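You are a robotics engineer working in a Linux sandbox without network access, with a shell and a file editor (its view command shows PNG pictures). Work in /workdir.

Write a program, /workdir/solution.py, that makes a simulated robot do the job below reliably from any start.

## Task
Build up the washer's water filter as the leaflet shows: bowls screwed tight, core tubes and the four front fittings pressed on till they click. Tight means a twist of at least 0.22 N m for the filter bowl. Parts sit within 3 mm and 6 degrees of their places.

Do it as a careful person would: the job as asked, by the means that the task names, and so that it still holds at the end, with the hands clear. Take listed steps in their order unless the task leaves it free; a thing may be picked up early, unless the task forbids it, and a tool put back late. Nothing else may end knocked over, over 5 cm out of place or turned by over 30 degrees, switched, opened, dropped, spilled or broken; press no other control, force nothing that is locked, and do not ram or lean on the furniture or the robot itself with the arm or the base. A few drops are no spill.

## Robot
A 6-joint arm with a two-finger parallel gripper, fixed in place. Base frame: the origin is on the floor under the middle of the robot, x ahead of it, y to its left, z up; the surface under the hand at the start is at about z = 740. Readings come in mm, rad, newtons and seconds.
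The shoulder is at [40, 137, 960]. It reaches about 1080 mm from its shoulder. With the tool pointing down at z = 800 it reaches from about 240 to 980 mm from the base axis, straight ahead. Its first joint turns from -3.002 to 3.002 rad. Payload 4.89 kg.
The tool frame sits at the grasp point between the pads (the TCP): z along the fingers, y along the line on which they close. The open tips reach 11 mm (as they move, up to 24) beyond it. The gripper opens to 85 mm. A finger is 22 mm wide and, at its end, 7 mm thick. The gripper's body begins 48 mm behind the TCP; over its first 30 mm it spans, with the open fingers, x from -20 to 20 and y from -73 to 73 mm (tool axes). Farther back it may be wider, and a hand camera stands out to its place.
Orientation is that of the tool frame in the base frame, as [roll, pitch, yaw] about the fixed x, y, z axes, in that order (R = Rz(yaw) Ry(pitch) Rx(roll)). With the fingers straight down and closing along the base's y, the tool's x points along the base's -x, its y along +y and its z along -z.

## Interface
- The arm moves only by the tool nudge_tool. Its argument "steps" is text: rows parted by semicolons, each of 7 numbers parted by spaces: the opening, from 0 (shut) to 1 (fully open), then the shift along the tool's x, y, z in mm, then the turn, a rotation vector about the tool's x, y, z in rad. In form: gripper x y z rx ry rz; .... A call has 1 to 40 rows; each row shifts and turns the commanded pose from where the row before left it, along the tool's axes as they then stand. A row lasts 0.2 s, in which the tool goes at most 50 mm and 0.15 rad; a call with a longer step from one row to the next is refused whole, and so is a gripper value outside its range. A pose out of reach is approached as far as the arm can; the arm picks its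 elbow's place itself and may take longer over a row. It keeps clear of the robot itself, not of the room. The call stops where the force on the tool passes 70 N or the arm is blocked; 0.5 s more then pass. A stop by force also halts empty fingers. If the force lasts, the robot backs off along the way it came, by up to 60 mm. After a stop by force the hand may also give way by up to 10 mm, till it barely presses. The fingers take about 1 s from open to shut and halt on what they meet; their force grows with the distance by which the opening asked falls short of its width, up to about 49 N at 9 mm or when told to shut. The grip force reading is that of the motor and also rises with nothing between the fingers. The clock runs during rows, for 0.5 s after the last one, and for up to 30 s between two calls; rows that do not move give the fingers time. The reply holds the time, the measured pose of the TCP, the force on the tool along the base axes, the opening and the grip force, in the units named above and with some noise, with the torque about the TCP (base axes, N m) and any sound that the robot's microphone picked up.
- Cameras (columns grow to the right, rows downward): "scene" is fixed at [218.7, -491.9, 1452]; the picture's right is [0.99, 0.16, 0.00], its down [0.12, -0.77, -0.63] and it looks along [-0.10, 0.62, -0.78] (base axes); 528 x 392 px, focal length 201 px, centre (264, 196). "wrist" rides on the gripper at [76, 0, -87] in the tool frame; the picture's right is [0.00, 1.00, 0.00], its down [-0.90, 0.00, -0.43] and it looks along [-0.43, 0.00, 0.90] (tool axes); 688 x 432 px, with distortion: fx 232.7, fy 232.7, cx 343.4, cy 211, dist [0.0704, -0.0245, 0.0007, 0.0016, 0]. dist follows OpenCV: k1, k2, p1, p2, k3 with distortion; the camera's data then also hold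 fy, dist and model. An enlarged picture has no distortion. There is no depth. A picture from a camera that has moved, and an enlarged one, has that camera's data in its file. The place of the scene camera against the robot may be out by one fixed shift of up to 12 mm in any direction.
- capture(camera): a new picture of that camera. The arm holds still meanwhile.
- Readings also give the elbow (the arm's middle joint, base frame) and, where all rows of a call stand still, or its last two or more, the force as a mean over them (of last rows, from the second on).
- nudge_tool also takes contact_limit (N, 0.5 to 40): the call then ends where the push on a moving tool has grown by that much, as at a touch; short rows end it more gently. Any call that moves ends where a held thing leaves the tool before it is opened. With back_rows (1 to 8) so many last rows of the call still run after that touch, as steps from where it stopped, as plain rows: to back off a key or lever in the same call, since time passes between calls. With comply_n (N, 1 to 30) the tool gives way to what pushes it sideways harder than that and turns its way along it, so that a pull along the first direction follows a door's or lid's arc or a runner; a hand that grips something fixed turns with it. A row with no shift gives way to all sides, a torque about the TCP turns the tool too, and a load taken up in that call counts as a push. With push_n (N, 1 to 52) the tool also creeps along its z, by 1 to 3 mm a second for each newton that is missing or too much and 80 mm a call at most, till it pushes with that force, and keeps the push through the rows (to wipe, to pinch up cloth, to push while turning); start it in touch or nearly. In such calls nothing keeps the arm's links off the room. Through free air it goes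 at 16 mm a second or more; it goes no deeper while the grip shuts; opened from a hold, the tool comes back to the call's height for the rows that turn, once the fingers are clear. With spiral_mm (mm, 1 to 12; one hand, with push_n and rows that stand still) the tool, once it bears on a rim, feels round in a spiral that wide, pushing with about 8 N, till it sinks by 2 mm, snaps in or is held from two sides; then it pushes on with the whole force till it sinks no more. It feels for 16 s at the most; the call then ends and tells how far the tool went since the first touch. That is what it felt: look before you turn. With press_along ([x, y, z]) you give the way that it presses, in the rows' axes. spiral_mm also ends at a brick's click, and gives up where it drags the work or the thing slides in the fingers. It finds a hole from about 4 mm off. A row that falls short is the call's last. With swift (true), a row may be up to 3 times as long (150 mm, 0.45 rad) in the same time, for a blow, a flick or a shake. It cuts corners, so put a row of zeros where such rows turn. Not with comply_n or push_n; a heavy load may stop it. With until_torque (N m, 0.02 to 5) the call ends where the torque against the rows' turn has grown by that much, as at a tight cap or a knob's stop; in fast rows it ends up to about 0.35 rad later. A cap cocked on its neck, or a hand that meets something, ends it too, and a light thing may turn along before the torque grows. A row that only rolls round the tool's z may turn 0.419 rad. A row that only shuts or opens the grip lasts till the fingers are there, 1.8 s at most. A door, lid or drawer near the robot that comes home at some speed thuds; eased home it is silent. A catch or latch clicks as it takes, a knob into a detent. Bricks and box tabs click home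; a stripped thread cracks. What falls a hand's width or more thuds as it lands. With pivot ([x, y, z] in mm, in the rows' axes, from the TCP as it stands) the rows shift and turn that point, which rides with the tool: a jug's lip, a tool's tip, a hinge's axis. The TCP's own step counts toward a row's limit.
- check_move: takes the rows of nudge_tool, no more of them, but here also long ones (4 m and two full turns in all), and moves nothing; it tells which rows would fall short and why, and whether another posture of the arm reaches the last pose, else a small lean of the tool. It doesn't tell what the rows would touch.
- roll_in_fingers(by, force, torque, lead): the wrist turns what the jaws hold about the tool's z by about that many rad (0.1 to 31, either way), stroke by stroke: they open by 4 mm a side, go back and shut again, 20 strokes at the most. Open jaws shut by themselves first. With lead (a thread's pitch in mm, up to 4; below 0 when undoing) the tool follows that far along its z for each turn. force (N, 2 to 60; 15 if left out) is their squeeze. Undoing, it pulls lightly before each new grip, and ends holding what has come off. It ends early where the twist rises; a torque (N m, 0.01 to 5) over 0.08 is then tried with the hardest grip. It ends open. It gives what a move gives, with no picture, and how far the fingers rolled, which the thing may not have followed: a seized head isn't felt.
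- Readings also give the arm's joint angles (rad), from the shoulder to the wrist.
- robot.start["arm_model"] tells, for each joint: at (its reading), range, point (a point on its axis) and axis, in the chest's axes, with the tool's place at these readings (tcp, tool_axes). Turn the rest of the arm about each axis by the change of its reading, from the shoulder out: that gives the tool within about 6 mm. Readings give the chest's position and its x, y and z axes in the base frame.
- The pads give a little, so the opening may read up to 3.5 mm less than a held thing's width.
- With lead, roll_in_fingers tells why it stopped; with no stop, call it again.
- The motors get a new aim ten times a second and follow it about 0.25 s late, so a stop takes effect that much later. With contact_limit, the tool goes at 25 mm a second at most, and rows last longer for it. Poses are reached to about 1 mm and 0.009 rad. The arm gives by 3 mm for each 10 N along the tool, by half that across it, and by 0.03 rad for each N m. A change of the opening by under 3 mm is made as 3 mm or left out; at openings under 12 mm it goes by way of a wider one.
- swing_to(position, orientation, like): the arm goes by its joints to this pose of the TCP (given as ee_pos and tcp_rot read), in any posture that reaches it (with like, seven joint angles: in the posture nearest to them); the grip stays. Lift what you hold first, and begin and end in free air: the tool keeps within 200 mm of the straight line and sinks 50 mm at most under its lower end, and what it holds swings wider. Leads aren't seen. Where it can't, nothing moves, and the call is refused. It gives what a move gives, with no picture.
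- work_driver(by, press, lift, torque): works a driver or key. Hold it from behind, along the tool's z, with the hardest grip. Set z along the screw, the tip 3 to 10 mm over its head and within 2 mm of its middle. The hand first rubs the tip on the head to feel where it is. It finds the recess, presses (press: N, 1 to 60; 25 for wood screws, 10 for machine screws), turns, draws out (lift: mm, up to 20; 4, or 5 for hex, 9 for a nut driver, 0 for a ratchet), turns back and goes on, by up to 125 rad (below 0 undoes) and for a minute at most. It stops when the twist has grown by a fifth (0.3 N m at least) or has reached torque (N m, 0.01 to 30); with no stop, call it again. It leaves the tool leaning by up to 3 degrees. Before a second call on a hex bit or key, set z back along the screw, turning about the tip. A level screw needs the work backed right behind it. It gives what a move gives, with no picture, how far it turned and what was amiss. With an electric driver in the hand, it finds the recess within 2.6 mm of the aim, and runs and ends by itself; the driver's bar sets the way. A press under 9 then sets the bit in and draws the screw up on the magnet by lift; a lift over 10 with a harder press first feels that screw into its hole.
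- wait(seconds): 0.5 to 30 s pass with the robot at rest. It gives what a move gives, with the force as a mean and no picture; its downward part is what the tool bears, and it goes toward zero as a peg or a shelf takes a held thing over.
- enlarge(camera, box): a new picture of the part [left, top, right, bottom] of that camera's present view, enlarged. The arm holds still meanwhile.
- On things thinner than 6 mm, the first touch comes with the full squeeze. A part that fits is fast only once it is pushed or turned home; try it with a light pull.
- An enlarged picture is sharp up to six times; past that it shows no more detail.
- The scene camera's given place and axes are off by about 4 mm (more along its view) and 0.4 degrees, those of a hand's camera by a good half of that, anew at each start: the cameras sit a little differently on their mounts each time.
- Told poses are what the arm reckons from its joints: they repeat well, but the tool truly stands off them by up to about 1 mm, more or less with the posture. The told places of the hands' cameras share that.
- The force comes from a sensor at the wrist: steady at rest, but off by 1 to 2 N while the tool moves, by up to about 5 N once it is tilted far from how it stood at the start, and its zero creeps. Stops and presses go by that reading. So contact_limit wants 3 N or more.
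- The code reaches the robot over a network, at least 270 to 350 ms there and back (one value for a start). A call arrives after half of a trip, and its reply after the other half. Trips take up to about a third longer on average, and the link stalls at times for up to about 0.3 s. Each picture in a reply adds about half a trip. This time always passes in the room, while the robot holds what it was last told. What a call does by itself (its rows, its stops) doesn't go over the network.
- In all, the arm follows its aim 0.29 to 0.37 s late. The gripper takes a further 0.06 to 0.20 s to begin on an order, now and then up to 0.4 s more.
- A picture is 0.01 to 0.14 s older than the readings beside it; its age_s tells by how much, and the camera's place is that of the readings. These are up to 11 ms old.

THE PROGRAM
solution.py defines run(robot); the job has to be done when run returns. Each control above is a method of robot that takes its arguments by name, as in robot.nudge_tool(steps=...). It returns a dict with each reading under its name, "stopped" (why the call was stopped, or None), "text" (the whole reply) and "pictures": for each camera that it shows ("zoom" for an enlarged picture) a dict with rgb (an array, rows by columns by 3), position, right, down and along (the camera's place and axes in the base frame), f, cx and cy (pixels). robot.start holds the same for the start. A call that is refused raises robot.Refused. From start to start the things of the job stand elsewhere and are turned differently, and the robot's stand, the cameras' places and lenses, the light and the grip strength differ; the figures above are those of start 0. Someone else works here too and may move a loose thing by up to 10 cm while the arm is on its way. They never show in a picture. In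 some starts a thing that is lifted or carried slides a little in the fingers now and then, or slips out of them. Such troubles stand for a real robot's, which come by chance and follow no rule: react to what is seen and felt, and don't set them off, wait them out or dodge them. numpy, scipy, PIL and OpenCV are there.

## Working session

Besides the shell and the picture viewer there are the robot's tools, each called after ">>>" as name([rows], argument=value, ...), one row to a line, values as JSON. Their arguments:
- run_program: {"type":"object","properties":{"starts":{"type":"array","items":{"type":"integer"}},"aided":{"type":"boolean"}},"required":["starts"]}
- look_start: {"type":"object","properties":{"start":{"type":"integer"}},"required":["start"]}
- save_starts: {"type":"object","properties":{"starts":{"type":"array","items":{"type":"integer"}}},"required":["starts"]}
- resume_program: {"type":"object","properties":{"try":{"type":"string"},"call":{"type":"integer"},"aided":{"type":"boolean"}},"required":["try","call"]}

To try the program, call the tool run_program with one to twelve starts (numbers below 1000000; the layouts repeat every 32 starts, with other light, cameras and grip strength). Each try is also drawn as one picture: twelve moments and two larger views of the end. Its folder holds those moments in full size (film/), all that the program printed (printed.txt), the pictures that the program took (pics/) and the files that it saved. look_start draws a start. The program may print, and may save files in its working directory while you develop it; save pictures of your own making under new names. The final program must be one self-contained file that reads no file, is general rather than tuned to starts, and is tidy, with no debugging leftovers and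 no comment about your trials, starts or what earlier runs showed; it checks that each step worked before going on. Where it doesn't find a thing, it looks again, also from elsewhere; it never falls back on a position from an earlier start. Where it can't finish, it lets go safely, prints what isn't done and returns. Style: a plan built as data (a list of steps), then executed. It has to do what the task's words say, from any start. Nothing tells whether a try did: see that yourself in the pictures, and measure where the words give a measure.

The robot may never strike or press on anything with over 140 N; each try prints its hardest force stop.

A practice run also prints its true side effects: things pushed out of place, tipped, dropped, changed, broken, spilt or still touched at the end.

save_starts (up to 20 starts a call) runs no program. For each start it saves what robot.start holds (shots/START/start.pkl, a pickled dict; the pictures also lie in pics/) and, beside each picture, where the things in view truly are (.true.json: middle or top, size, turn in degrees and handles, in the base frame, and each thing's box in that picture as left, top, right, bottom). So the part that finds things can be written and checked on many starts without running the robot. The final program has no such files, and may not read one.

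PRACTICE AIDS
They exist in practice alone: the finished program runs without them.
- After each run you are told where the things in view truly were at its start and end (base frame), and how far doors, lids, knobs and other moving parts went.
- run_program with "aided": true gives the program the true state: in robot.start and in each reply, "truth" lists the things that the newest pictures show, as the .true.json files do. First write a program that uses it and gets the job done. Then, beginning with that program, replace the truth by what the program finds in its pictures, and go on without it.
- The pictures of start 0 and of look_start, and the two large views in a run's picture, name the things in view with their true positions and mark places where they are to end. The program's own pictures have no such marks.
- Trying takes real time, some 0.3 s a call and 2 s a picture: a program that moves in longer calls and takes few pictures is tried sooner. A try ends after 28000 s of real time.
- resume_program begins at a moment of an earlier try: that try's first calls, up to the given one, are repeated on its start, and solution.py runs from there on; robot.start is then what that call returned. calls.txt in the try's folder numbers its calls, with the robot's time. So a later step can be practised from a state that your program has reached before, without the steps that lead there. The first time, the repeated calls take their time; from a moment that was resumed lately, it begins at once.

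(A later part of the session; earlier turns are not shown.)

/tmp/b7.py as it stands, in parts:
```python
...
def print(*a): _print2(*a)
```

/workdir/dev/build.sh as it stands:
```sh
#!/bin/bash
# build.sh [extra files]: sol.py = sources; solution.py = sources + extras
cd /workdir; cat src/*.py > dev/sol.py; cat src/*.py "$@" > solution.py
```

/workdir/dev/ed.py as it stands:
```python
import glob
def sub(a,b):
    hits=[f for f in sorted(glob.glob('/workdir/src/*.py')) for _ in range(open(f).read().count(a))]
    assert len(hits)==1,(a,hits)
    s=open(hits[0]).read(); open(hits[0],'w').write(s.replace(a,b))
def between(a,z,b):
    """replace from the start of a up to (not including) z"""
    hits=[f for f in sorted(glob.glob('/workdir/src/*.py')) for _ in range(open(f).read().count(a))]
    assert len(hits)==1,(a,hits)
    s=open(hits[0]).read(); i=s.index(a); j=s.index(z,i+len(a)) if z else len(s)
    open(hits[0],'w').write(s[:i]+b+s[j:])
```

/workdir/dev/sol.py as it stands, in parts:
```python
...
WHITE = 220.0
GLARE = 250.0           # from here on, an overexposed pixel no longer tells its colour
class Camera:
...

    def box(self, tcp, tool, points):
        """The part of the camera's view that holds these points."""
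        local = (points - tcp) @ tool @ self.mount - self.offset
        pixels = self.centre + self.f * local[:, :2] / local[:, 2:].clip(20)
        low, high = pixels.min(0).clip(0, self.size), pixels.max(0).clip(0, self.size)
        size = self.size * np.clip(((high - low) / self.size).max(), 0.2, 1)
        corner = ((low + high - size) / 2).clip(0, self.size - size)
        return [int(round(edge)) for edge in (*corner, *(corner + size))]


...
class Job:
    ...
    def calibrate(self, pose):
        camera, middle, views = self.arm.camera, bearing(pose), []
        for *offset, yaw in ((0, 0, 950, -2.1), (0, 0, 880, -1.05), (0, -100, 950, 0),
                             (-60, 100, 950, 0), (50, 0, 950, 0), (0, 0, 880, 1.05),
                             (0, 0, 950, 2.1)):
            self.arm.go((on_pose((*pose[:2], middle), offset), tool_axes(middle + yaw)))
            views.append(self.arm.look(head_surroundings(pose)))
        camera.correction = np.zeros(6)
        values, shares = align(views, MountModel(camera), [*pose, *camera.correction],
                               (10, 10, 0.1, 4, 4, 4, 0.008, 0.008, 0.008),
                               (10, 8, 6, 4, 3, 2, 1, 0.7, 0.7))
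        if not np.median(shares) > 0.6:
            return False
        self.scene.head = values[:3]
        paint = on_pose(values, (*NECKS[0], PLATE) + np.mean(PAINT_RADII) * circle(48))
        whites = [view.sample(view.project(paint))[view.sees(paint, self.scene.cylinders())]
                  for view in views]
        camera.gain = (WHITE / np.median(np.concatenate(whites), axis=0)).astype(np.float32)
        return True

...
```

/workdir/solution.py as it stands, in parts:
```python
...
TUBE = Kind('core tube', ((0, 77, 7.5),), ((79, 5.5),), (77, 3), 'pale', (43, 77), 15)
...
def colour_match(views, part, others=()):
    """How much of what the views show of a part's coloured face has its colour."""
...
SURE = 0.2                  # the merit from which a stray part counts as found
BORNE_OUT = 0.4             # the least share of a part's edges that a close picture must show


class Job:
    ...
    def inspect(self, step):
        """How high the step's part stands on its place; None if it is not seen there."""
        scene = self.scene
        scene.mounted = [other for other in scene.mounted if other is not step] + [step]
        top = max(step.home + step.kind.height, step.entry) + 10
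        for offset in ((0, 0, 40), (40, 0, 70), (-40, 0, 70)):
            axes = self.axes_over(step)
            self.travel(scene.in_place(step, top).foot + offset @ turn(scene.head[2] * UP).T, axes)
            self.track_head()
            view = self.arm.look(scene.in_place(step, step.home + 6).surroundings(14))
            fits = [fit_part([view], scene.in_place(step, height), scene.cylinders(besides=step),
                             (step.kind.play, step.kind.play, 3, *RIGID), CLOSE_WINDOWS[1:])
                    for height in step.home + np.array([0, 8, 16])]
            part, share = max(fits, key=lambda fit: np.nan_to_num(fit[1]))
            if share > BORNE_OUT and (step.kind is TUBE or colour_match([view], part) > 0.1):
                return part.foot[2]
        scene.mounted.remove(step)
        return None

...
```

```bash
cd /workdir/dev; python - <<'EOF'
from ed import *
sub('''        camera.gain = (WHITE / np.median(np.concatenate(whites), axis=0)).astype(np.float32)
''','''        camera.balance(np.concatenate(whites))
''')
sub('''    def box(self, tcp, tool, points):
''','''    def balance(self, whites):
        """Sets the gain by pixels of something white; only those short of glare tell its tint."""
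        brightest = whites.max(1)
        tint = np.median(whites[brightest <= max(GLARE - 3, np.percentile(brightest, 3))], axis=0)
        self.gain = (WHITE / np.median(whites.mean(1)) * tint.mean() / tint).astype(np.float32)

    def box(self, tcp, tool, points):
''')
EOF
./build.sh; cd ..; cat > /tmp/t_col.py <<'EOF'
import re,glob,numpy as np,collections
D=collections.defaultdict(list)
for f in sorted(glob.glob('/workdir/runs/0[345][0-9]_*/log.txt')):
    run=f.split('/')[3]
    if int(run[:3])<33: continue
    best=None
    for l in open(f):
        m=re.match(r'\s+fit (~inspect|~refit_held|refit_loose) (.*?) \[.*share (\S+) col (\S+)',l)
        if m and m[3]!='nan':
            c=(float(m[3]),float(m[4]),m[1],m[2])
            if best is None or c>best: best=c
        elif best:
            D[best[2:]].append((best[0],best[1],run[:3]+':'+run.split('start')[1])); best=None
for k in sorted(D):
    L=D[k]; s=sorted(L)[:3]; out=f'{k[0][:9]:9} {k[1][:14]:14} n={len(L):3} share p5 {np.percentile([x[0] for x in L],5):.2f} low '+' '.join(f'{x[0]:.2f}@{x[2]}' for x in s[:2])
    if k[0]=='~inspect': out+=' | col low '+' '.join(f'{x[1]:.2f}@{x[2]}' for x in sorted({x[2]:x for x in sorted([x for x in L if x[0]>.45],key=lambda x:-x[1])}.values(),key=lambda x:x[1])[:3])
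    print(out)
EOF
python /tmp/t_col.py
```

```text
refit_loo carbon cartrid n=192 share p5 0.77 low 0.70@037:30 0.74@046:26
refit_loo cartridge cap  n=539 share p5 0.69 low 0.07@046:14 0.08@038:3
refit_loo core tube      n=490 share p5 0.62 low 0.48@036:1002 0.49@035:5
refit_loo filter bowl    n=951 share p5 0.60 low 0.18@037:30 0.20@035:2
refit_loo inlet hose tai n=155 share p5 0.57 low 0.04@034:14 0.54@054:3099
refit_loo outlet hose ta n=237 share p5 0.55 low 0.46@054:3099 0.49@036:1010
refit_loo pressure gauge n=179 share p5 0.52 low 0.07@034:1 0.44@036:1010
refit_loo resin cartridg n=162 share p5 0.73 low 0.64@034:5 0.68@036:1010
refit_loo seal ring      n=521 share p5 0.78 low 0.14@035:5 0.31@037:2
refit_loo sediment cartr n=144 share p5 0.72 low 0.63@036:1009 0.69@038:7
refit_loo shut-off wheel n=201 share p5 0.63 low 0.51@036:1007 0.59@036:1007
~inspect  carbon cartrid n= 78 share p5 0.29 low 0.28@037:7 0.28@037:30 | col low 1.00@033:10 1.00@033:13 1.00@033:28
~inspect  cartridge cap  n=203 share p5 0.25 low 0.18@035:2 0.19@035:2 | col low 1.00@033:10 1.00@033:13 1.00@033:28
~inspect  core tube      n=210 share p5 0.17 low 0.14@034:14 0.14@034:2 | col low 0.10@054:3029 0.68@035:2 0.78@037:2
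~inspect  filter bowl    n=283 share p5 0.25 low 0.22@037:7 0.22@037:7 | col low 0.36@036:1007 0.40@038:3 0.40@036:1010
~inspect  inlet hose tai n= 87 share p5 0.14 low 0.11@037:2 0.12@034:14 | col low 0.59@036:1011 0.63@035:5 0.63@036:1003
~inspect  outlet hose ta n= 82 share p5 0.12 low 0.12@034:1 0.12@035:2 | col low 0.66@036:1011 0.67@038:12 0.70@036:1003
~inspect  pressure gauge n= 61 share p5 0.14 low 0.12@034:14 0.13@034:1 | col low 0.65@054:3020 0.77@035:11 0.87@038:26
~inspect  resin cartridg n= 58 share p5 0.29 low 0.28@035:2 0.28@035:2 | col low 0.80@037:2 0.82@035:30 0.82@037:30
~inspect  seal ring      n=219 share p5 0.32 low 0.27@035:2 0.27@035:2 | col low 0.00@037:7 0.58@038:7 0.58@046:14
~inspect  sediment cartr n= 58 share p5 0.44 low 0.24@037:2 0.26@037:2 | col low 0.00@054:3029 0.22@037:2 0.43@054:2005
~inspect  shut-off wheel n= 64 share p5 0.12 low 0.11@036:1007 0.11@035:2 | col low 0.33@038:16 0.33@046:16 0.35@054:2005
~refit_he carbon cartrid n= 48 share p5 0.72 low 0.71@038:16 0.72@036:1003
~refit_he cartridge cap  n=150 share p5 0.67 low 0.63@054:3003 0.64@046:26
~refit_he core tube      n=154 share p5 0.77 low 0.73@033:10 0.74@036:1003
~refit_he filter bowl    n=144 share p5 0.62 low 0.51@038:26 0.54@036:1006
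~refit_he inlet hose tai n= 52 share p5 0.56 low 0.28@054:3002 0.45@054:3099
~refit_he outlet hose ta n= 49 share p5 0.56 low 0.37@036:1003 0.54@033:28
~refit_he pressure gauge n= 44 share p5 0.68 low 0.62@035:11 0.64@035:11
~refit_he resin cartridg n= 46 share p5 0.70 low 0.66@033:13 0.70@037:30
~refit_he seal ring      n=288 share p5 0.77 low 0.74@036:1010 0.75@036:1010
~refit_he sediment cartr n= 47 share p5 0.67 low 0.66@036:1004 0.66@036:1011
~refit_he shut-off wheel n= 50 share p5 0.67 low 0.64@033:10 0.67@036:1010
```

```bash
cd /workdir; cat >> /tmp/t_col.py <<'EOF'
print('-----')
for k in sorted(D):
    if k[0]=='~inspect':
        s=np.array(sorted(x[0] for x in D[k])); lo=s[s<=.4]; hi=s[s>.4]
        print(k[1],'below',lo.max() if len(lo) else None,'above',hi[:4],'odd',[(x[0],x[1],x[2]) for x in D[k] if x[0]>.4 and x[1]<.3 and x[2]!='054:3029'])
EOF
python /tmp/t_col.py | sed -n '/-----/,$p'; grep -n -B12 -A3 "sits askew" runs/054_start3002/log.txt | cut -c1-170 | head -22
```

```text
-----
carbon cartridge below 0.34 above [0.54 0.6  0.61 0.61] odd []
cartridge cap below 0.36 above [0.64 0.66 0.68 0.68] odd []
core tube below 0.29 above [0.76 0.78 0.78 0.78] odd []
filter bowl below 0.38 above [0.63 0.64 0.64 0.64] odd []
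inlet hose tail below 0.28 above [0.57 0.62 0.71 0.71] odd []
outlet hose tail below 0.25 above [0.77 0.77 0.78 0.78] odd []
pressure gauge below 0.27 above [0.73 0.75 0.76 0.78] odd []
resin cartridge below 0.37 above [0.62 0.63 0.63 0.64] odd []
seal ring below 0.4 above [0.41 0.41 0.42 0.42] odd [(0.42, 0.0, '034:1'), (0.41, 0.0, '034:5'), (0.42, 0.01, '034:5'), (0.42, 0.0, '035:11'), (0.42, 0.0, '035:23'), (0.42, 0.0, '035:5'), (0.42, 0.0, '035:5'), (0.41, 0.04, '036:1000'), (0.45, 0.0, '037:16'), (0.43, 0.0, '037:30'), (0.46, 0.0, '037:7'), (0.43, 0.0, '054:3003')]
sediment cartridge below 0.27 above [0.47 0.61 0.62 0.63] odd [(0.47, 0.22, '037:2')]
shut-off wheel below 0.25 above [0.65 0.67 0.68 0.68] odd []
1065-#677 look close_on
1066-     fit refit_loose inlet hose tail [820.05 148.36 745.  ] moved [-0.6   0.33  0.  ] lean 0.0 share 0.76 col 0.65 
1067-#678 1621s close_on<take<fetch [820.1, 147.6, 772.4] F [-0.5, 0.0, -0.2] o 32.6 
1068-#679 1623s grip<clasp<close_on [820.0, 148.1, 772.5] F [-0.5, -0.3, -0.4] o 22.8 
1069-#680 1625s take<fetch<advance [820.0, 148.1, 797.2] F [-0.4, 0.0, -1.1] o 22.8 
1070-#681 1632s travel<bring<advance [661.0, 258.6, 844.4] F [-0.4, -0.7, -0.3] o 21.8 
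1071-#682 look refit_held
1072-     fit ~refit_held inlet hose tail [661.11 258.61 816.58] moved [ 0.   -0.   -0.32] lean 0.3 share 0.26 col 0.00 
1073-     fit ~refit_held inlet hose tail [661.09 258.58 812.13] moved [-0.03 -0.04  0.23] lean 0.3 share 0.28 col 0.00 
1074-     fit ~refit_held inlet hose tail [661.11 258.59 805.57] moved [-0.02 -0.03 -1.33] lean 0.3 share 0.27 col 0.00 
1075-     fit ~refit_held inlet hose tail [661.09 258.58 800.72] moved [-0.04 -0.05 -1.18] lean 0.3 share 0.25 col 0.00 
1076-     fit ~refit_held inlet hose tail [661.13 258.64 797.31] moved [-0.    0.    0.41] lean 0.3 share 0.25 col 0.00 
1077:!!! inlet hose tail at -100 mm along the head: the inlet hose tail sits askew in the fingers
1078-#683 1634s stand_off<recover<carry_out [661.0, 258.5, 864.3] F [-0.2, -0.4, -0.6] o 21.8 
1079-#684 1641s travel<put_down<stand_off [607.1, 173.1, 803.2] F [-0.1, -0.3, -0.2] o 21.8 
1080-#685 1646s lower<put_down<stand_off [607.6, 173.1, 764.2] F [-0.3, -0.3, 0.8] o 21.8 stopped in row 22: TOUCH
```

```bash
cd /workdir/dev; python - <<'EOF'
from ed import *
sub('''            if share > BORNE_OUT and (step.kind is TUBE or colour_match([view], part) > 0.1):
''','''            if share > (BORNE_OUT if colour_match([view], part) > 0.1 else BEYOND_DOUBT):
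''')
sub('''BORNE_OUT = 0.4             # the least share of a part's edges that a close picture must show
''','''BORNE_OUT = 0.4             # the least share of a part's edges that a close picture must show
BEYOND_DOUBT = 0.55         # the share from which its colour need not agree
''')
EOF
./build.sh; cd ..; cp -r src /tmp/src_bak055; cp solution.py /tmp/final_055.py; awk 'length>100' solution.py; python -c "import solution; print(len(solution.PLAN))"; grep -c "pickle\|_log\|truth" solution.py
```

```text
19
0
```

>>> run_program(starts=[3029,3020,3062])

```text
start 3029: the program ran to its end; ended at 1467 s after 666 calls; force stops 0; side effects: none; picture: runs/055_start3029/film.png
truly, at the start (base frame, mm): filter head middle [596.0, 262.0, 763.0], turned -107.0 degrees; seal ring middle [304.0, 516.0, 755.0], turned -45.0 degrees; sediment cartridge middle [580.0, 552.0, 780.0], turned -45.0 degrees; cartridge cap middle [407.0, 619.0, 752.0], turned -45.0 degrees; seal ring middle [364.0, 456.0, 755.0], turned -45.0 degrees; carbon cartridge middle [460.0, 672.0, 780.0], turned -45.0 degrees; cartridge cap middle [467.0, 559.0, 752.0], turned -45.0 degrees; seal ring middle [424.0, 396.0, 755.0], turned -45.0 degrees; resin cartridge middle [520.0, 612.0, 780.0], turned -45.0 degrees; cartridge cap middle [527.0, 499.0, 752.0], turned -45.0 degrees; core tube middle [357.0, 569.0, 784.0], turned -45.0 degrees; filter bowl middle [880.0, 230.0, 793.0], turned -45.0 degrees; core tube middle [417.0, 509.0, 784.0], turned -45.0 degrees; filter bowl middle [940.0, 170.0, 793.0], turned -45.0 degrees; core tube middle [477.0, 449.0, 784.0], turned -45.0 degrees; filter bowl middle [1001.0, 110.0, 793.0], turned -45.0 degrees
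truly, at the end (base frame, mm): filter head middle [595.0, 261.0, 763.0], turned -108.0 degrees; seal ring middle [596.0, 172.0, 772.0], turned -110.0 degrees; sediment cartridge middle [648.0, 334.0, 805.0], turned -105.0 degrees; cartridge cap middle [596.0, 172.0, 847.0], turned -111.0 degrees; carbon cartridge middle [622.0, 253.0, 805.0], turned -111.0 degrees; cartridge cap middle [622.0, 252.0, 847.0], turned -105.0 degrees; seal ring middle [647.0, 334.0, 772.0], turned -100.0 degrees; resin cartridge middle [596.0, 172.0, 805.0], turned -104.0 degrees; cartridge cap middle [647.0, 334.0, 847.0], turned -98.0 degrees; filter bowl middle [648.0, 334.0, 822.0], turned -75.0 degrees; filter bowl middle [622.0, 253.0, 822.0], turned -69.0 degrees; filter bowl middle [596.0, 172.0, 822.0], turned -70.0 degrees; inlet hose tail middle [585.0, 370.0, 796.0], turned -62.0 degrees; outlet hose tail middle [524.0, 179.0, 796.0], turned -58.0 degrees; pressure gauge middle [565.0, 307.0, 790.0], turned 31.0 degrees; shut-off wheel middle [544.0, 242.0, 789.0], turned -62.0 degrees
the filter is built up

start 3020: the program ran to its end; ended at 766 s after 428 calls; force stops 0; side effects: wf bowl0 is still touched; picture: runs/055_start3020/film.png
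truly, at the start (base frame, mm): filter head middle [717.0, 176.0, 763.0], turned 4.0 degrees; seal ring middle [410.0, 410.0, 755.0], turned -45.0 degrees; sediment cartridge middle [686.0, 445.0, 780.0], turned -45.0 degrees; cartridge cap middle [513.0, 513.0, 752.0], turned -45.0 degrees; seal ring middle [470.0, 350.0, 755.0], turned -45.0 degrees; carbon cartridge middle [566.0, 566.0, 780.0], turned -45.0 degrees; cartridge cap middle [573.0, 453.0, 752.0], turned -45.0 degrees; seal ring middle [530.0, 290.0, 755.0], turned -45.0 degrees; resin cartridge middle [626.0, 506.0, 780.0], turned -45.0 degrees; cartridge cap middle [633.0, 392.0, 752.0], turned -45.0 degrees; core tube middle [463.0, 463.0, 784.0], turned -45.0 degrees; filter bowl middle [986.0, 124.0, 793.0], turned -45.0 degrees; core tube middle [523.0, 403.0, 784.0], turned -45.0 degrees; filter bowl middle [1047.0, 64.0, 793.0], turned -45.0 degrees; core tube middle [583.0, 343.0, 784.0], turned -45.0 degrees; filter bowl middle [1107.0, 4.0, 793.0], turned -45.0 degrees
truly, at the end (base frame, mm): filter head middle [717.0, 176.0, 763.0], turned 4.0 degrees; seal ring middle [630.0, 197.0, 772.0], turned 8.0 degrees; sediment cartridge middle [630.0, 198.0, 805.0], turned 38.0 degrees; cartridge cap middle [631.0, 198.0, 847.0], turned 14.0 degrees; seal ring middle [714.0, 204.0, 772.0], turned 8.0 degrees; carbon cartridge middle [715.0, 204.0, 805.0], turned 7.0 degrees; cartridge cap middle [715.0, 204.0, 847.0], turned 19.0 degrees; seal ring middle [799.0, 210.0, 772.0], turned 7.0 degrees; resin cartridge middle [800.0, 211.0, 805.0], turned 19.0 degrees; cartridge cap middle [800.0, 210.0, 847.0], turned 25.0 degrees; filter bowl middle [987.0, 123.0, 1019.0], turned -45.0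 degrees; filter bowl middle [1047.0, 64.0, 793.0], turned -45.0 degrees; filter bowl middle [1107.0, 4.0, 793.0], turned -45.0 degrees; inlet hose tail middle [856.0, -28.0, 767.0], turned -45.0 degrees; outlet hose tail middle [1022.0, -60.0, 767.0], turned -45.0 degrees; pressure gauge middle [908.0, -139.0, 761.0], turned 151.0 degrees
filter bowl at -85 mm along the head: no free place on the table
filter bowl at -85 mm along the head: no free place on the table
filter bowl at -85 mm along the head: no free place on the table
filter bowl at -85 mm along the head: no free place on the table
filter bowl at -85 mm along the head: no free place on the table
filter bowl at -85 mm along the head: no free place on the table
filter bowl at -85 mm along the head: no free place on the table
filter bowl at -85 mm along the head: no free place on the table
clearing the hand: no free place on the table
clearing the hand: no free place on the table
clearing the hand: no free place on the table
not done: filter bowl at -85 mm along the head; filter bowl at +0 mm along the head; filter bowl at +85 mm along the head; pressure gauge at -34 mm along the head; shut-off wheel at +34 mm along the head; inlet hose tail at -100 mm along the head; outlet hose tail at +100 mm along the head

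start 3062: the program ran to its end; ended at 1941 s after 879 calls; force stops 0; side effects: none; picture: runs/055_start3062/film.png
truly, at the start (base frame, mm): filter head middle [732.0, 339.0, 763.0], turned -43.0 degrees; seal ring middle [374.0, 516.0, 755.0], turned -45.0 degrees; sediment cartridge middle [650.0, 552.0, 780.0], turned -45.0 degrees; cartridge cap middle [477.0, 619.0, 752.0], turned -45.0 degrees; seal ring middle [434.0, 456.0, 755.0], turned -45.0 degrees; carbon cartridge middle [530.0, 672.0, 780.0], turned -45.0 degrees; cartridge cap middle [537.0, 559.0, 752.0], turned -45.0 degrees; seal ring middle [495.0, 396.0, 755.0], turned -45.0 degrees; resin cartridge middle [590.0, 612.0, 780.0], turned -45.0 degrees; cartridge cap middle [597.0, 499.0, 752.0], turned -45.0 degrees; core tube middle [427.0, 569.0, 784.0], turned -45.0 degrees; filter bowl middle [951.0, 230.0, 793.0], turned -45.0 degrees; core tube middle [488.0, 509.0, 784.0], turned -45.0 degrees; filter bowl middle [1011.0, 170.0, 793.0], turned -45.0 degrees; core tube middle [548.0, 449.0, 784.0], turned -45.0 degrees; filter bowl middle [1071.0, 110.0, 793.0], turned -45.0 degrees
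truly, at the end (base frame, mm): filter head middle [730.0, 336.0, 763.0], turned -44.0 degrees; seal ring middle [811.0, 298.0, 772.0], turned -53.0 degrees; sediment cartridge middle [688.0, 414.0, 805.0], turned -10.0 degrees; cartridge cap middle [749.0, 356.0, 847.0], turned -41.0 degrees; seal ring middle [750.0, 356.0, 772.0], turned -40.0 degrees; carbon cartridge middle [749.0, 356.0, 805.0], turned -46.0 degrees; cartridge cap middle [811.0, 298.0, 847.0], turned -29.0 degrees; seal ring middle [687.0, 415.0, 772.0], turned -38.0 degrees; resin cartridge middle [811.0, 297.0, 805.0], turned -41.0 degrees; cartridge cap middle [687.0, 414.0, 847.0], turned -28.0 degrees; filter bowl middle [688.0, 415.0, 822.0], turned -1.0 degrees; filter bowl middle [749.0, 356.0, 822.0], turned -4.0 degrees; filter bowl middle [811.0, 297.0, 822.0], turned -8.0 degrees; inlet hose tail middle [628.0, 374.0, 796.0], turned 134.0 degrees; outlet hose tail middle [773.0, 236.0, 796.0], turned 6.0 degrees; pressure gauge middle [676.0, 328.0, 790.0], turned 34.0 degrees
cartridge cap at +0 mm along the head: the cartridge cap is not where it was
inlet hose tail at -100 mm along the head: the inlet hose tail slipped from the fingers
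the filter is built up
```

```bash
cd /workdir; ls; ls runs | tail -8; ls runs/055_start3020 | head -20; cat runs/055_start3020/printed.txt | head -60; wc -l src/*
```

```text
__pycache__
dev
pics
runs
shots
solution.py
src
start0
054_start3003
054_start3020
054_start3029
054_start3053
054_start3099
055_start3020
055_start3029
055_start3062
calls.txt
film
film.png
pics
printed.txt
solution.py
filter bowl at -85 mm along the head: no free place on the table
filter bowl at -85 mm along the head: no free place on the table
filter bowl at -85 mm along the head: no free place on the table
filter bowl at -85 mm along the head: no free place on the table
filter bowl at -85 mm along the head: no free place on the table
filter bowl at -85 mm along the head: no free place on the table
filter bowl at -85 mm along the head: no free place on the table
filter bowl at -85 mm along the head: no free place on the table
clearing the hand: no free place on the table
clearing the hand: no free place on the table
clearing the hand: no free place on the table
not done: filter bowl at -85 mm along the head; filter bowl at +0 mm along the head; filter bowl at +85 mm along the head; pressure gauge at -34 mm along the head; shut-off wheel at +34 mm along the head; inlet hose tail at -100 mm along the head; outlet hose tail at +100 mm along the head
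  273 src/a_geometry.py
  322 src/b_vision.py
  279 src/c_finding.py
  138 src/d_arm.py
  290 src/e_scene.py
  489 src/f_job.py
   30 src/g_plan.py
 1821 total
```

```bash
cd /workdir; cat src/a_geometry.py src/b_vision.py
```

```text
"""Builds up the washer's water filter, part by part, as its leaflet shows.

Lengths are in mm, angles in rad and forces in N; places are in the base frame.
"""
import re
from dataclasses import dataclass, field
from functools import cached_property
from itertools import product

import cv2
import numpy as np
from scipy.ndimage import gaussian_filter, maximum_filter
from scipy.spatial import ConvexHull
from scipy.spatial.transform import Rotation

UP = np.array([0.0, 0.0, 1.0])
TABLE, TRAY, RAIL, PLATE = 740.0, 745.0, 753.0, 770.0


# ------------------------------------------------------------------ the things

@dataclass(frozen=True)
class Kind:
    """A sort of part: a body of revolution, measured up from its foot."""
    name: str
    body: tuple             # stacked cylinders: (from, to, radius)
    marks: tuple            # further circles on its upper face: (height, radius)
    patch: tuple            # where its colour shows from above: (height, radius)
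    colour: str
    grip: tuple             # the stretch that the pads cover: (from, to)
    width: float            # what lies between the pads there
    beside: float = 0.0     # how far off its axis it is taken
    play: float = 0.15      # how far off centre it may sit, in the fingers or on its place
    reversible: bool = False

    @property
    def height(self):
        return max(self.body[-1][1], *(height for height, _ in self.marks))

    @property
    def radius(self):
        return max(radius for _, _, radius in self.body)

    @property
    def coloured(self):
        """The cylinder of the body that bears the colour."""
        return next(cylinder for cylinder in self.body if self.patch[0] <= cylinder[1])


def cartridge(name, colour):
    return Kind(name, ((0, 69.5, 17),), ((67.8, 8), (70, 9.8)), (69.5, 14), colour, (40, 70), 34,
                reversible=True)


def hose_tail(name, colour):
    return Kind(name, ((0, 17.5, 11.5), (19, 41, 6.7)), ((44.3, 5.6), (44.3, 3.9)), (5, 8),
                colour, (3.5, 17.5), 23)


RING = Kind('seal ring', ((1, 3, 28),), ((2, 21.8),), (3, 25.2), 'red', (-1, 4), 8.5,
            beside=24, play=1, reversible=True)
TUBE = Kind('core tube', ((0, 77, 7.5),), ((79, 5.5),), (77, 3), 'pale', (43, 77), 15)
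SEDIMENT = cartridge('sediment cartridge', 'white')
CARBON = cartridge('carbon cartridge', 'black')
RESIN = cartridge('resin cartridge', 'orange')
CAP = Kind('cartridge cap', ((0, 12, 16.5),), ((13.7, 15.6),), (12, 10), 'green', (2, 12), 33)
BOWL = Kind('filter bowl', ((0, 19, 28), (19, 91.5, 25.5)), ((94.5, 24), (97, 21.9)), (9, 25),
            'blue', (68, 92), 50.6)
GAUGE = Kind('pressure gauge', ((0, 18, 9.5), (18, 30.5, 20.4)), ((32, 19.5), (32, 1.5)),
             (30.5, 14), 'pale', (16, 31), 41)
WHEEL = Kind('shut-off wheel', ((0, 17, 9.5), (17, 27, 18.2)), ((29, 6),), (27, 12), 'yellow',
             (14, 28), 37)
INLET = hose_tail('inlet hose tail', 'azure')
OUTLET = hose_tail('outlet hose tail', 'red')

# The head, in its own frame: x runs from the white ring to the orange one.
PLATE_HALF, PLATE_EDGE = np.array([134.6, 67.1]), 768.3
NECKS = [(-85.0, 28.0), (0.0, 28.0), (85.0, 28.0)]
NECK_TOP, NECK_RADIUS = 786.0, 22.0
PAINT_RADII = (30.4, 35.0)
PINS = [(-100.0, -43.0), (-33.8, -43.0), (33.8, -43.0), (100.0, -43.0)]
PIN_TOP, NUT_TOP, NUT_FLAT = 785.0, 773.5, 9.5

# The leaflet leans back on a stand.
LEAFLET_HALF, LEAFLET_TOP, LEAFLET_SLOPE = 200.0, 1010.0, 0.7


def unit(vector):
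    return vector / np.linalg.norm(vector, axis=-1, keepdims=True)


def turn(vector):
    return Rotation.from_rotvec(vector).as_matrix()


def swing(start, end):
    """The rotation vector of the shortest turn from one direction to another."""
    axis = np.cross(start, end) + (1e-9, 0, 0)
    return unit(axis) * np.arctan2(np.linalg.norm(axis), start @ end)


def heading(angle):
    return np.array([np.cos(angle), np.sin(angle), 0.0])


def circle(count):
    angles = np.arange(count) * 2 * np.pi / count
    return np.stack([np.cos(angles), np.sin(angles), 0 * angles], axis=1)


def on_pose(pose, points):
    """Base-frame places of points given along a level pose's x and y and in true heights."""
    return np.asarray(points, float) @ turn(pose[2] * UP).T + [*pose[:2], 0]


def seen_from(pose, points):
    return (points - [*pose[:2], 0]) @ turn(pose[2] * UP)


@dataclass(eq=False)
class Part:
    kind: Kind
    foot: np.ndarray
    axes: np.ndarray = field(default_factory=lambda: np.eye(3))

    @property
    def cylinders(self):
        return [(self.foot, self.axes, *cylinder) for cylinder in self.kind.body]

    @property
    def lean(self):
        return np.arccos(np.clip(self.axes[2, 2], -1, 1))

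    @property
    def middle(self):
        return self.foot + self.kind.height / 2 * self.axes[:, 2]

    @property
    def bottom(self):
        """The height of its lowest point."""
        return self.foot[2] + min(height * self.axes[2, 2] - radius * np.sin(self.lean)
                                  for *ends, radius in self.kind.body for height in ends)

    @property
    def skin(self):
        """Points on its cylinders."""
        local = [height * UP + radius * circle(12) for low, high, radius in self.kind.body
                 for height in np.linspace(low, high, 2 + int(high - low) // 20)]
        return self.foot + np.concatenate(local) @ self.axes.T

    def surroundings(self, margin):
        rim = (self.kind.radius + margin) * circle(8)
        local = np.concatenate([rim - margin * UP, rim + self.kind.height * UP])
        return self.foot + local @ self.axes.T

    def covers(self, points):
        """Which of the points lie in it, or just off its ends."""
        local = (points - self.middle) @ self.axes
        return ((np.linalg.norm(local[..., :2], axis=-1) < self.kind.radius + 4)
                & (abs(local[..., 2]) < self.kind.height / 2 + 15))

    def reversed(self):
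        """The part turned end for end, its coloured cylinder staying where it is."""
        low, high, _ = self.kind.coloured
        return Part(self.kind, self.foot + (low + high) * self.axes[:, 2], self.axes * [1, -1, -1])

    def moved(self, place, axes):
        return Part(self.kind, place + axes @ self.foot, axes @ self.axes)

    def relative_to(self, place, axes):
        return self.moved(-place @ axes, axes.T)

    def overlaps(self, other):
        apart = np.linalg.norm(self.foot[:2] - other.foot[:2])
        return apart < 0.7 * (self.kind.radius + other.kind.radius)


def hidden_by_cylinders(eye, points, cylinders, slack=0.4):
    """Which of the points have one of the cylinders between them and the eye."""
    hidden = np.zeros(len(points), bool)
    for foot, axes, low, high, radius in cylinders:
        start, ray = (points - foot) @ axes, (eye - points) @ axes
        rise = np.where(abs(ray[:, 2]) < 1e-6, 1e-6, ray[:, 2])
        first, last = np.sort([(low + slack - start[:, 2]) / rise,
                               (high - slack - start[:, 2]) / rise], axis=0).clip(0, 1)
        nearest = -(start[:, :2] * ray[:, :2]).sum(1) / ((ray[:, :2] ** 2).sum(1) + 1e-9)
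        passing = start[:, :2] + nearest.clip(first, last)[:, None] * ray[:, :2]
        hidden |= (last > first) & (np.linalg.norm(passing, axis=1) < radius - slack)
    return hidden


# -------------------------------------------------------------------- the hand

SHOULDER = np.array([60.0, 0.0, 960.0])
ARM_LENGTH, ARM_OFFSET, WRIST_LINK, HAND_LENGTH = 805.0, 133.5, 100.0, 242.0
WRIST_RADIUS = 62.0
ROLL_LIMIT = 2.92
LEAST_TILT, MOST_TILT = -1.06, 0.76     # beyond these, hand or camera meet the table
FULL_OPENING = 85.0
GAP = 10.0              # how much wider than a part the fingers are as they pass it


def fingertip(opening):
    """How far the fingertips reach beyond the TCP."""
    return 0.94 * np.sqrt(57.15 ** 2 - (opening / 2 - 5) ** 2) - 29.5


def hand_boxes(opening):
    """Boxes (low corner, high corner; tool frame) round fingers, body and camera."""
    tip, gap = fingertip(opening), opening / 2
    finger = [((-11, gap, tip - 14), (11, gap + 8, tip)),
              ((-13, gap, tip - 38), (13, gap + 15, tip - 14)),
              ((-20, max(gap - 12, 0), -48), (20, gap + 33, tip - 38))]
    other = [((x0, -y1, z0), (x1, -y0, z1)) for (x0, y0, z0), (x1, y1, z1) in finger]
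    body = [((-20, -73, -78), (20, 73, -48)), ((-45, -65, -260), (45, 65, -78)),
            ((45, -60, -115), (100, 60, -68))]
    return np.array(finger + other + body, float)


def tool_axes(yaw, tilt=0.0):
    """Fingers down, the camera on the side opposite to yaw, the tips swung towards yaw."""
    return turn(yaw * UP) @ np.diag([-1.0, 1.0, -1.0]) @ turn([0, -tilt, 0])


def wrist_links(tcp, along):
    """For a hand that points along a direction: the first joint's angle and the wrist's bends."""
    wrist = tcp - HAND_LENGTH * along
    ahead = (wrist - SHOULDER)[:2]
    first = np.arctan2(ahead[1], ahead[0]) - np.arcsin(min(ARM_OFFSET / np.hypot(*ahead), 1))
    sideways = heading(first + np.pi / 2)
    bend = wrist - WRIST_LINK * unit(np.cross(along, sideways))
    return first, np.array([wrist, bend, bend - ARM_OFFSET * sideways])


def arm_posture(tcp, tool):
    """For a pose of the hand: the last joint's angle and the reach to spare."""
    wrist, bend, forearm = wrist_links(tcp, tool[:, 2])[1]
    link = (bend - wrist) @ tool
    return np.arctan2(-link[1], link[0]), ARM_LENGTH - np.linalg.norm(forearm - SHOULDER)


def rolled_axes(tcp, along, roll):
    """The axes of a hand that points along a direction with the last joint at this angle."""
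    wrist, bend, _ = wrist_links(tcp, along)[1]
    across = turn(roll * along) @ unit(bend - wrist)
    return np.stack([across, np.cross(along, across), along], axis=1)


def glide(start, end, step):
    """Poses on the straight way from one (place, axes) to another, the last joint unwinding."""
    ends = [np.array([*place, *axes[:, 2], arm_posture(place, axes)[0]])
            for place, axes in (start, end)]
    count = max(int(np.ceil(np.linalg.norm(end[0] - start[0]) / step)), 1)
    while True:
        poses = [(row[:3], rolled_axes(row[:3], unit(row[3:6]), row[6]))
                 for row in np.linspace(*ends, count + 1)]
        turns = Rotation.from_matrix([axes for _, axes in poses])
        largest = (turns[:-1].inv() * turns[1:]).magnitude().max()
        if largest < 0.14:
            return poses[1:-1] + [end]
        count = int(count * largest / 0.135) + 1


def within_reach(tcp, tool, rise=0.0):
    """Whether the arm reaches a pose, and can rise from it by so much."""
    postures = [arm_posture(tcp + height * UP, tool) for height in {0.0, rise}]
    return np.hypot(*tcp[:2]) > 330 and all(spare > 0 and abs(roll) < ROLL_LIMIT
                                            for roll, spare in postures)


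def bearing(place):
    """The yaw at which the last joint stands in the middle of its range over this place."""
    return wrist_links(np.array([*place[:2], TABLE]), -UP)[0]


# ---------------------------------------------------------------------- seeing

WHITE = 220.0
GLARE = 250.0           # from here on, an overexposed pixel no longer tells its colour


class Camera:
    """The wrist camera: its place on the hand, as told and as corrected, and its white."""

    def __init__(self, start):
        picture = start['pictures']['wrist']
        self.f, self.centre = picture['f'], np.array([picture['cx'], picture['cy']])
        self.size = np.array(picture['rgb'].shape[1::-1])
        self.offset = (np.array(picture['position']) - start['ee_pos']) @ self.told(picture)
        self.mount = measured_axes(start).T @ self.told(picture)
        self.correction = np.zeros(6)
        self.gain = np.ones(3, np.float32)

    @staticmethod
    def told(picture):
        return np.array([picture['right'], picture['down'], picture['along']]).T

    def balance(self, whites):
        """Sets the gain by pixels of something white; only those short of glare tell its tint."""
        brightest = whites.max(1)
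        tint = np.median(whites[brightest <= max(GLARE - 3, np.percentile(brightest, 3))], axis=0)
        self.gain = (WHITE / np.median(whites.mean(1)) * tint.mean() / tint).astype(np.float32)

    def box(self, tcp, tool, points):
        """The part of the camera's view that holds these points."""
        local = (points - tcp) @ tool @ self.mount - self.offset
        pixels = self.centre + self.f * local[:, :2] / local[:, 2:].clip(20)
        low, high = pixels.min(0).clip(0, self.size), pixels.max(0).clip(0, self.size)
        size = self.size * np.clip(((high - low) / self.size).max(), 0.2, 1)
        corner = ((low + high - size) / 2).clip(0, self.size - size)
        return [int(round(edge)) for edge in (*corner, *(corner + size))]


def measured_axes(reading):
    return Rotation.from_euler('xyz', reading['tcp_rot']).as_matrix()


class View:
    """An enlarged wrist picture with the pose and the opening of the hand that took it."""

    def __init__(self, camera, picture, reading):
        self.camera = camera
        self.image = cv2.GaussianBlur(picture['rgb'].astype(np.float32), (0, 0), 1.0)
        self.size = np.array(self.image.shape[1::-1])
        self.f, self.centre = picture['f'], np.array([picture['cx'], picture['cy']]) - 0.5
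        self.told = camera.told(picture)
        self.tcp, self.tool = np.array(reading['ee_pos']), self.told @ camera.mount.T
        self.opening = reading['opening']

    def pose(self, correction=None):
        correction = self.camera.correction if correction is None else correction
        return (self.tcp + self.told @ (self.camera.offset + correction[:3]),
                self.told @ turn(correction[3:]))

    @property
    def eye(self):
        return self.pose()[0]

    def project(self, points, correction=None):
        eye, axes = self.pose(correction)
        local = (points - eye) @ axes
        return self.centre + self.f * local[..., :2] / local[..., 2:].clip(1)

    def scale(self, points):
        """Pixels per mm at these points."""
        eye, axes = self.pose()
        return self.f / ((points - eye) @ axes[:, 2]).clip(1)

    def sample(self, pixels):
        grid = pixels.reshape(len(pixels), -1, 2).astype(np.float32)
        colours = cv2.remap(self.image, grid, None, cv2.INTER_LINEAR,
                            borderMode=cv2.BORDER_REPLICATE)
        gain = self.camera.gain
        return np.minimum(colours.reshape(*pixels.shape[:-1], 3) * gain, GLARE * gain.min())

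    def sees(self, points, cylinders=()):
        """Which of the points lie in the picture with neither hand nor cylinder before them."""
        pixels = self.project(points)
        seen = ((pixels > 2) & (pixels < self.size - 3)).all(1)
        start, ray = (self.eye - self.tcp) @ self.tool, (points[seen] - self.eye) @ self.tool
        ray[abs(ray) < 1e-6] = 1e-6
        hidden = hidden_by_cylinders(self.eye, points[seen], cylinders)
        for low, high in hand_boxes(self.opening)[:7]:
            first, last = (low - start) / ray, (high - start) / ray
            hidden |= np.minimum(first, last).max(1) < np.maximum(first, last).min(1).clip(None, 1)
        seen[seen] = ~hidden
        return seen

    def from_above(self, grid, height):
        """The picture laid onto a level grid of places, and where it shows that grid."""
        points = np.dstack([grid, np.full(grid.shape[:2], height)])
        coarse = points[::4, ::4]
        seen = self.sees(coarse.reshape(-1, 3)).reshape(coarse.shape[:2])
        seen = seen.repeat(4, 0).repeat(4, 1)[:len(points), :points.shape[1]]
        return self.sample(self.project(points)), seen


def level_grid(centre, half, step):
    offsets = np.arange(-half, half + step / 2, step)
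    return np.dstack(np.meshgrid(centre[0] + offsets, centre[1] + offsets))


def blueness(colours):
    return colours[..., 2] - colours[..., 0]


def match_edges(view, points, tangents, window, signed):
    """Looks up to window mm across each model edge for the picture's edge.

    Gives the pixels found, the normals there, how far off each lay in mm, and a weight.
    A signed edge has blue on its left, seen from above."""
    pixels, scale = view.project(points), view.scale(points)
    along = unit(view.project(points + 0.1 * tangents) - pixels + 1e-9)
    normals = np.stack([along[:, 1], -along[:, 0]], axis=1)
    reach = max(window * np.median(scale), 1.5)
    steps = np.arange(-np.ceil(2 * reach) - 3, np.ceil(2 * reach) + 4) / 2
    profile = view.sample(pixels[:, None] + steps[None, :, None] * normals[:, None])
    change, steps = profile[:, 4:] - profile[:, :-4], steps[2:-2]
    strength = blueness(change) if signed else np.linalg.norm(change, axis=2)
    before, middle, after = strength[:, :-2], strength[:, 1:-1], strength[:, 2:]
    merit = middle * (middle >= before) * (middle > after) / (1 + (steps[1:-1] / reach) ** 2)
    best = np.arange(len(points)), merit.argmax(1)
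    bend = np.minimum(before[best] - 2 * middle[best] + after[best], -1e-6)
    shift = steps[1:-1][best[1]] + (0.25 * (before[best] - after[best]) / bend).clip(-0.5, 0.5)
    weight = merit[best].clip(0) ** 2 / (merit[best] ** 2 + 6.0 ** 2)
    return pixels + shift[:, None] * normals, normals, shift / scale, weight


def align(views, model, guess, spread, windows):
    """Fits a model's parameters so that its edges lie on the pictures' edges.

    spread says how far each parameter may be off. Gives the parameters and, for each
    view, the share of the visible edges that the picture bears out."""
    guess, spread = np.array(guess, float), np.array(spread, float)
    values = guess.copy()
    for window in windows:
        matches = []
        for view in views:
            local, tangents = model.edges(values, view)
            if len(local) >= 8:
                points = model.place(values, local)
                tangents = model.place(values, local + tangents) - points
                found, normals, _, weight = match_edges(view, points, tangents, window,
                                                        model.signed)
                matches.append((view, local, found, normals / view.scale(points)[:, None], weight))
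        if not matches:
            break

        def misfit(trial):
            return np.concatenate([((model.project(trial, view, local) - found) * normals).sum(1)
                                   for view, local, found, normals, _ in matches])

        weights = np.concatenate([match[-1] for match in matches])
        errors = misfit(values)
        slopes = np.stack([(misfit(values + 1e-3 * step) - errors) / 1e-3
                           for step in np.diag(spread)], axis=1)
        move = np.zeros(len(values))
        for tolerance in np.array([1, 0.5, 0.3, 0.2, 0.2]) * window:
            trust = weights / (1 + ((errors + slopes @ move) / tolerance) ** 2) / window ** 2
            move = -np.linalg.solve(slopes.T @ (trust[:, None] * slopes) + np.eye(len(move)),
                                    slopes.T @ (trust * errors) + (values - guess) / spread)
        values = values + move * spread
        model.adopt(values)
    return values, np.array([support(view, model, values) for view in views])


def support(view, model, values):
    """The share of a model's visible edges that the picture shows; nan if few are in view."""
    local, tangents = model.edges(values, view)
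    if len(local) < 20:
        return np.nan
    points = model.place(values, local)
    tangents = model.place(values, local + tangents) - points
    _, _, off, weight = match_edges(view, points, tangents, 1.5, model.signed)
    return np.mean(weight / (1 + (off / np.maximum(0.6, 1 / view.scale(points))) ** 4))


class Model:
    """Edges in a frame of their own, which the parameters place in the room."""
    signed = False

    def __init__(self, others=()):
        self.others = list(others)

    def project(self, values, view, local):
        return view.project(self.place(values, local))

    def adopt(self, values):
        pass


class HeadModel(Model):
    """The head's painted rings and the far edges of plate and nuts; parameters x, y, yaw."""
    signed = True

    def place(self, values, local):
        return on_pose(values, local)

    def edges(self, values, view):
        spokes = circle(72)
        lines = [((x, y, PLATE) + radius * spokes, way * np.cross(UP, spokes))
                 for x, y in NECKS for radius, way in zip(PAINT_RADII, (1, -1))]
        eye = seen_from(values, view.eye)
        for outward in circle(4):
            along = np.cross(UP, outward)
            distance, length = abs(outward[:2]) @ PLATE_HALF, abs(along[:2]) @ PLATE_HALF
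            if eye @ outward < distance - 10:
                steps = np.arange(5 - length, length - 4, 5)[:, None]
                lines.append((distance * outward + PLATE_EDGE * UP + steps * along,
                              np.tile(along, (len(steps), 1))))
        for pin in PINS:
            for outward in circle(6):
                side, along = (*pin, NUT_TOP) + NUT_FLAT * outward, np.cross(outward, UP)
                if (eye - side) @ outward < 0:
                    steps = np.arange(-3, 4, 2)[:, None]
                    lines.append((side + steps * along, np.tile(along, (len(steps), 1))))
        local, tangents = (np.concatenate(column) for column in zip(*lines))
        hiding = [(*cylinder[:4], cylinder[4] + 2)
                  for cylinder in head_cylinders(values) + self.others]
        seen = view.sees(on_pose(values, local), hiding)
        return local[seen], tangents[seen]


class MountModel(HeadModel):
    """The head's pose, followed by the six corrections of the camera's mount."""

    def __init__(self, camera):
        super().__init__()
        self.camera = camera

    def project(self, values, view, local):
        return view.project(self.place(values, local), values[3:])

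    def adopt(self, values):
        self.camera.correction = values[3:]


def head_cylinders(pose):
    necks = [(on_pose(pose, (x, y, 0)), np.eye(3), PLATE, NECK_TOP, NECK_RADIUS) for x, y in NECKS]
    return necks + [(on_pose(pose, (x, y, 0)), np.eye(3), PLATE, PIN_TOP, 6) for x, y in PINS]


def match_shape(image, grid, shape, half, yaws):
    """Where and how turned a shape fits a level picture best; gives that pose and a score.

    shape tells, for places in its own frame, which should be bright and which dark."""
    near = level_grid((0, 0), half, grid[0, 1, 0] - grid[0, 0, 0])
    best = (None, -1.0)
    for yaw in yaws:
        bright, dark = shape(near @ turn(yaw * UP)[:2, :2])
        kernel = bright / bright.sum() - dark / dark.sum()
        scores = cv2.filter2D(image.astype(np.float32), -1, kernel, borderType=cv2.BORDER_CONSTANT)
        cell = np.unravel_index(scores.argmax(), scores.shape)
        if scores[cell] > best[1]:
            best = (np.array([*grid[cell], yaw]), scores[cell])
    return best


def spot_head(view):
    """Searches a view for the blue plate with its three rings; gives its pose and a score.

    Blue is judged against the rest of the view, whatever the colour of the light."""
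    def shape(local):
        outside = (abs(local) - PLATE_HALF).max(2)
        off_neck = np.min([np.linalg.norm(local - neck, axis=2) for neck in NECKS], axis=0)
        return ((outside < 0) & (off_neck > PAINT_RADII[1]),
                ((outside > 0) & (outside < 15)) | (abs(off_neck - 27) < 8))

    grid = level_grid(view.eye + 150 * view.pose()[1][:, 2], 540, 3)
    colours, seen = view.from_above(grid, PLATE)
    tint = blueness(np.log(colours + 10))
    warm, cold = np.percentile(tint[seen], (25, 99))
    blue = (5 * (tint - warm) / (cold - warm) - 3).clip(-1, 1) * seen
    return match_shape(blue / 2, grid, shape, 168, np.radians(np.arange(0, 360, 4)))


class PartModel(Model):
    """A part's rims and outline; parameters: its shift along and lean about a frame's axes."""

    def __init__(self, part, others=(), frame=np.eye(3), pivot=0.0):
        super().__init__(others)
        self.part, self.frame, self.pivot = part, frame, pivot

    def placed(self, values):
        axes = turn(self.frame[:, :2] @ values[3:5]) @ self.part.axes
        sway = self.pivot * (self.part.axes[:, 2] - axes[:, 2])
        return Part(self.part.kind, self.part.foot + self.frame @ values[:3] + sway, axes)

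    def place(self, values, local):
        part = self.placed(values)
        return part.foot + local @ part.axes.T

    def edges(self, values, view):
        part = self.placed(values)
        eye = (view.eye - part.foot) @ part.axes
        lines = []
        for low, high, radius in part.kind.body:
            lines += [rim_line(low, radius), rim_line(high, radius)]
            heights = np.arange(low + 1.5, high - 1, 2.5)[:, None]
            apart = np.arccos(min(radius / np.hypot(*eye[:2]), 1))
            if np.hypot(*eye[:2]) > 0.15 * eye[2] + radius:
                lines += [(radius * heading(angle) + heights * UP, 0 * heights + UP)
                          for angle in np.arctan2(eye[1], eye[0]) + np.array([apart, -apart])]
        local, tangents = (np.concatenate(column) for column in zip(*lines))
        facing = ~hidden_by_cylinders(view.eye, self.place(values, local), part.cylinders)
        lines = [(local[facing], tangents[facing])]
        lines += [rim_line(*mark) for mark in part.kind.marks if eye[2] > part.kind.height]
        local, tangents = (np.concatenate(column) for column in zip(*lines))
        seen = view.sees(self.place(values, local), self.others)
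        return local[seen], tangents[seen]


def rim_line(height, radius):
    spokes = circle(int(2.5 * radius) + 8)
    return height * UP + radius * spokes, np.cross(UP, spokes)
```

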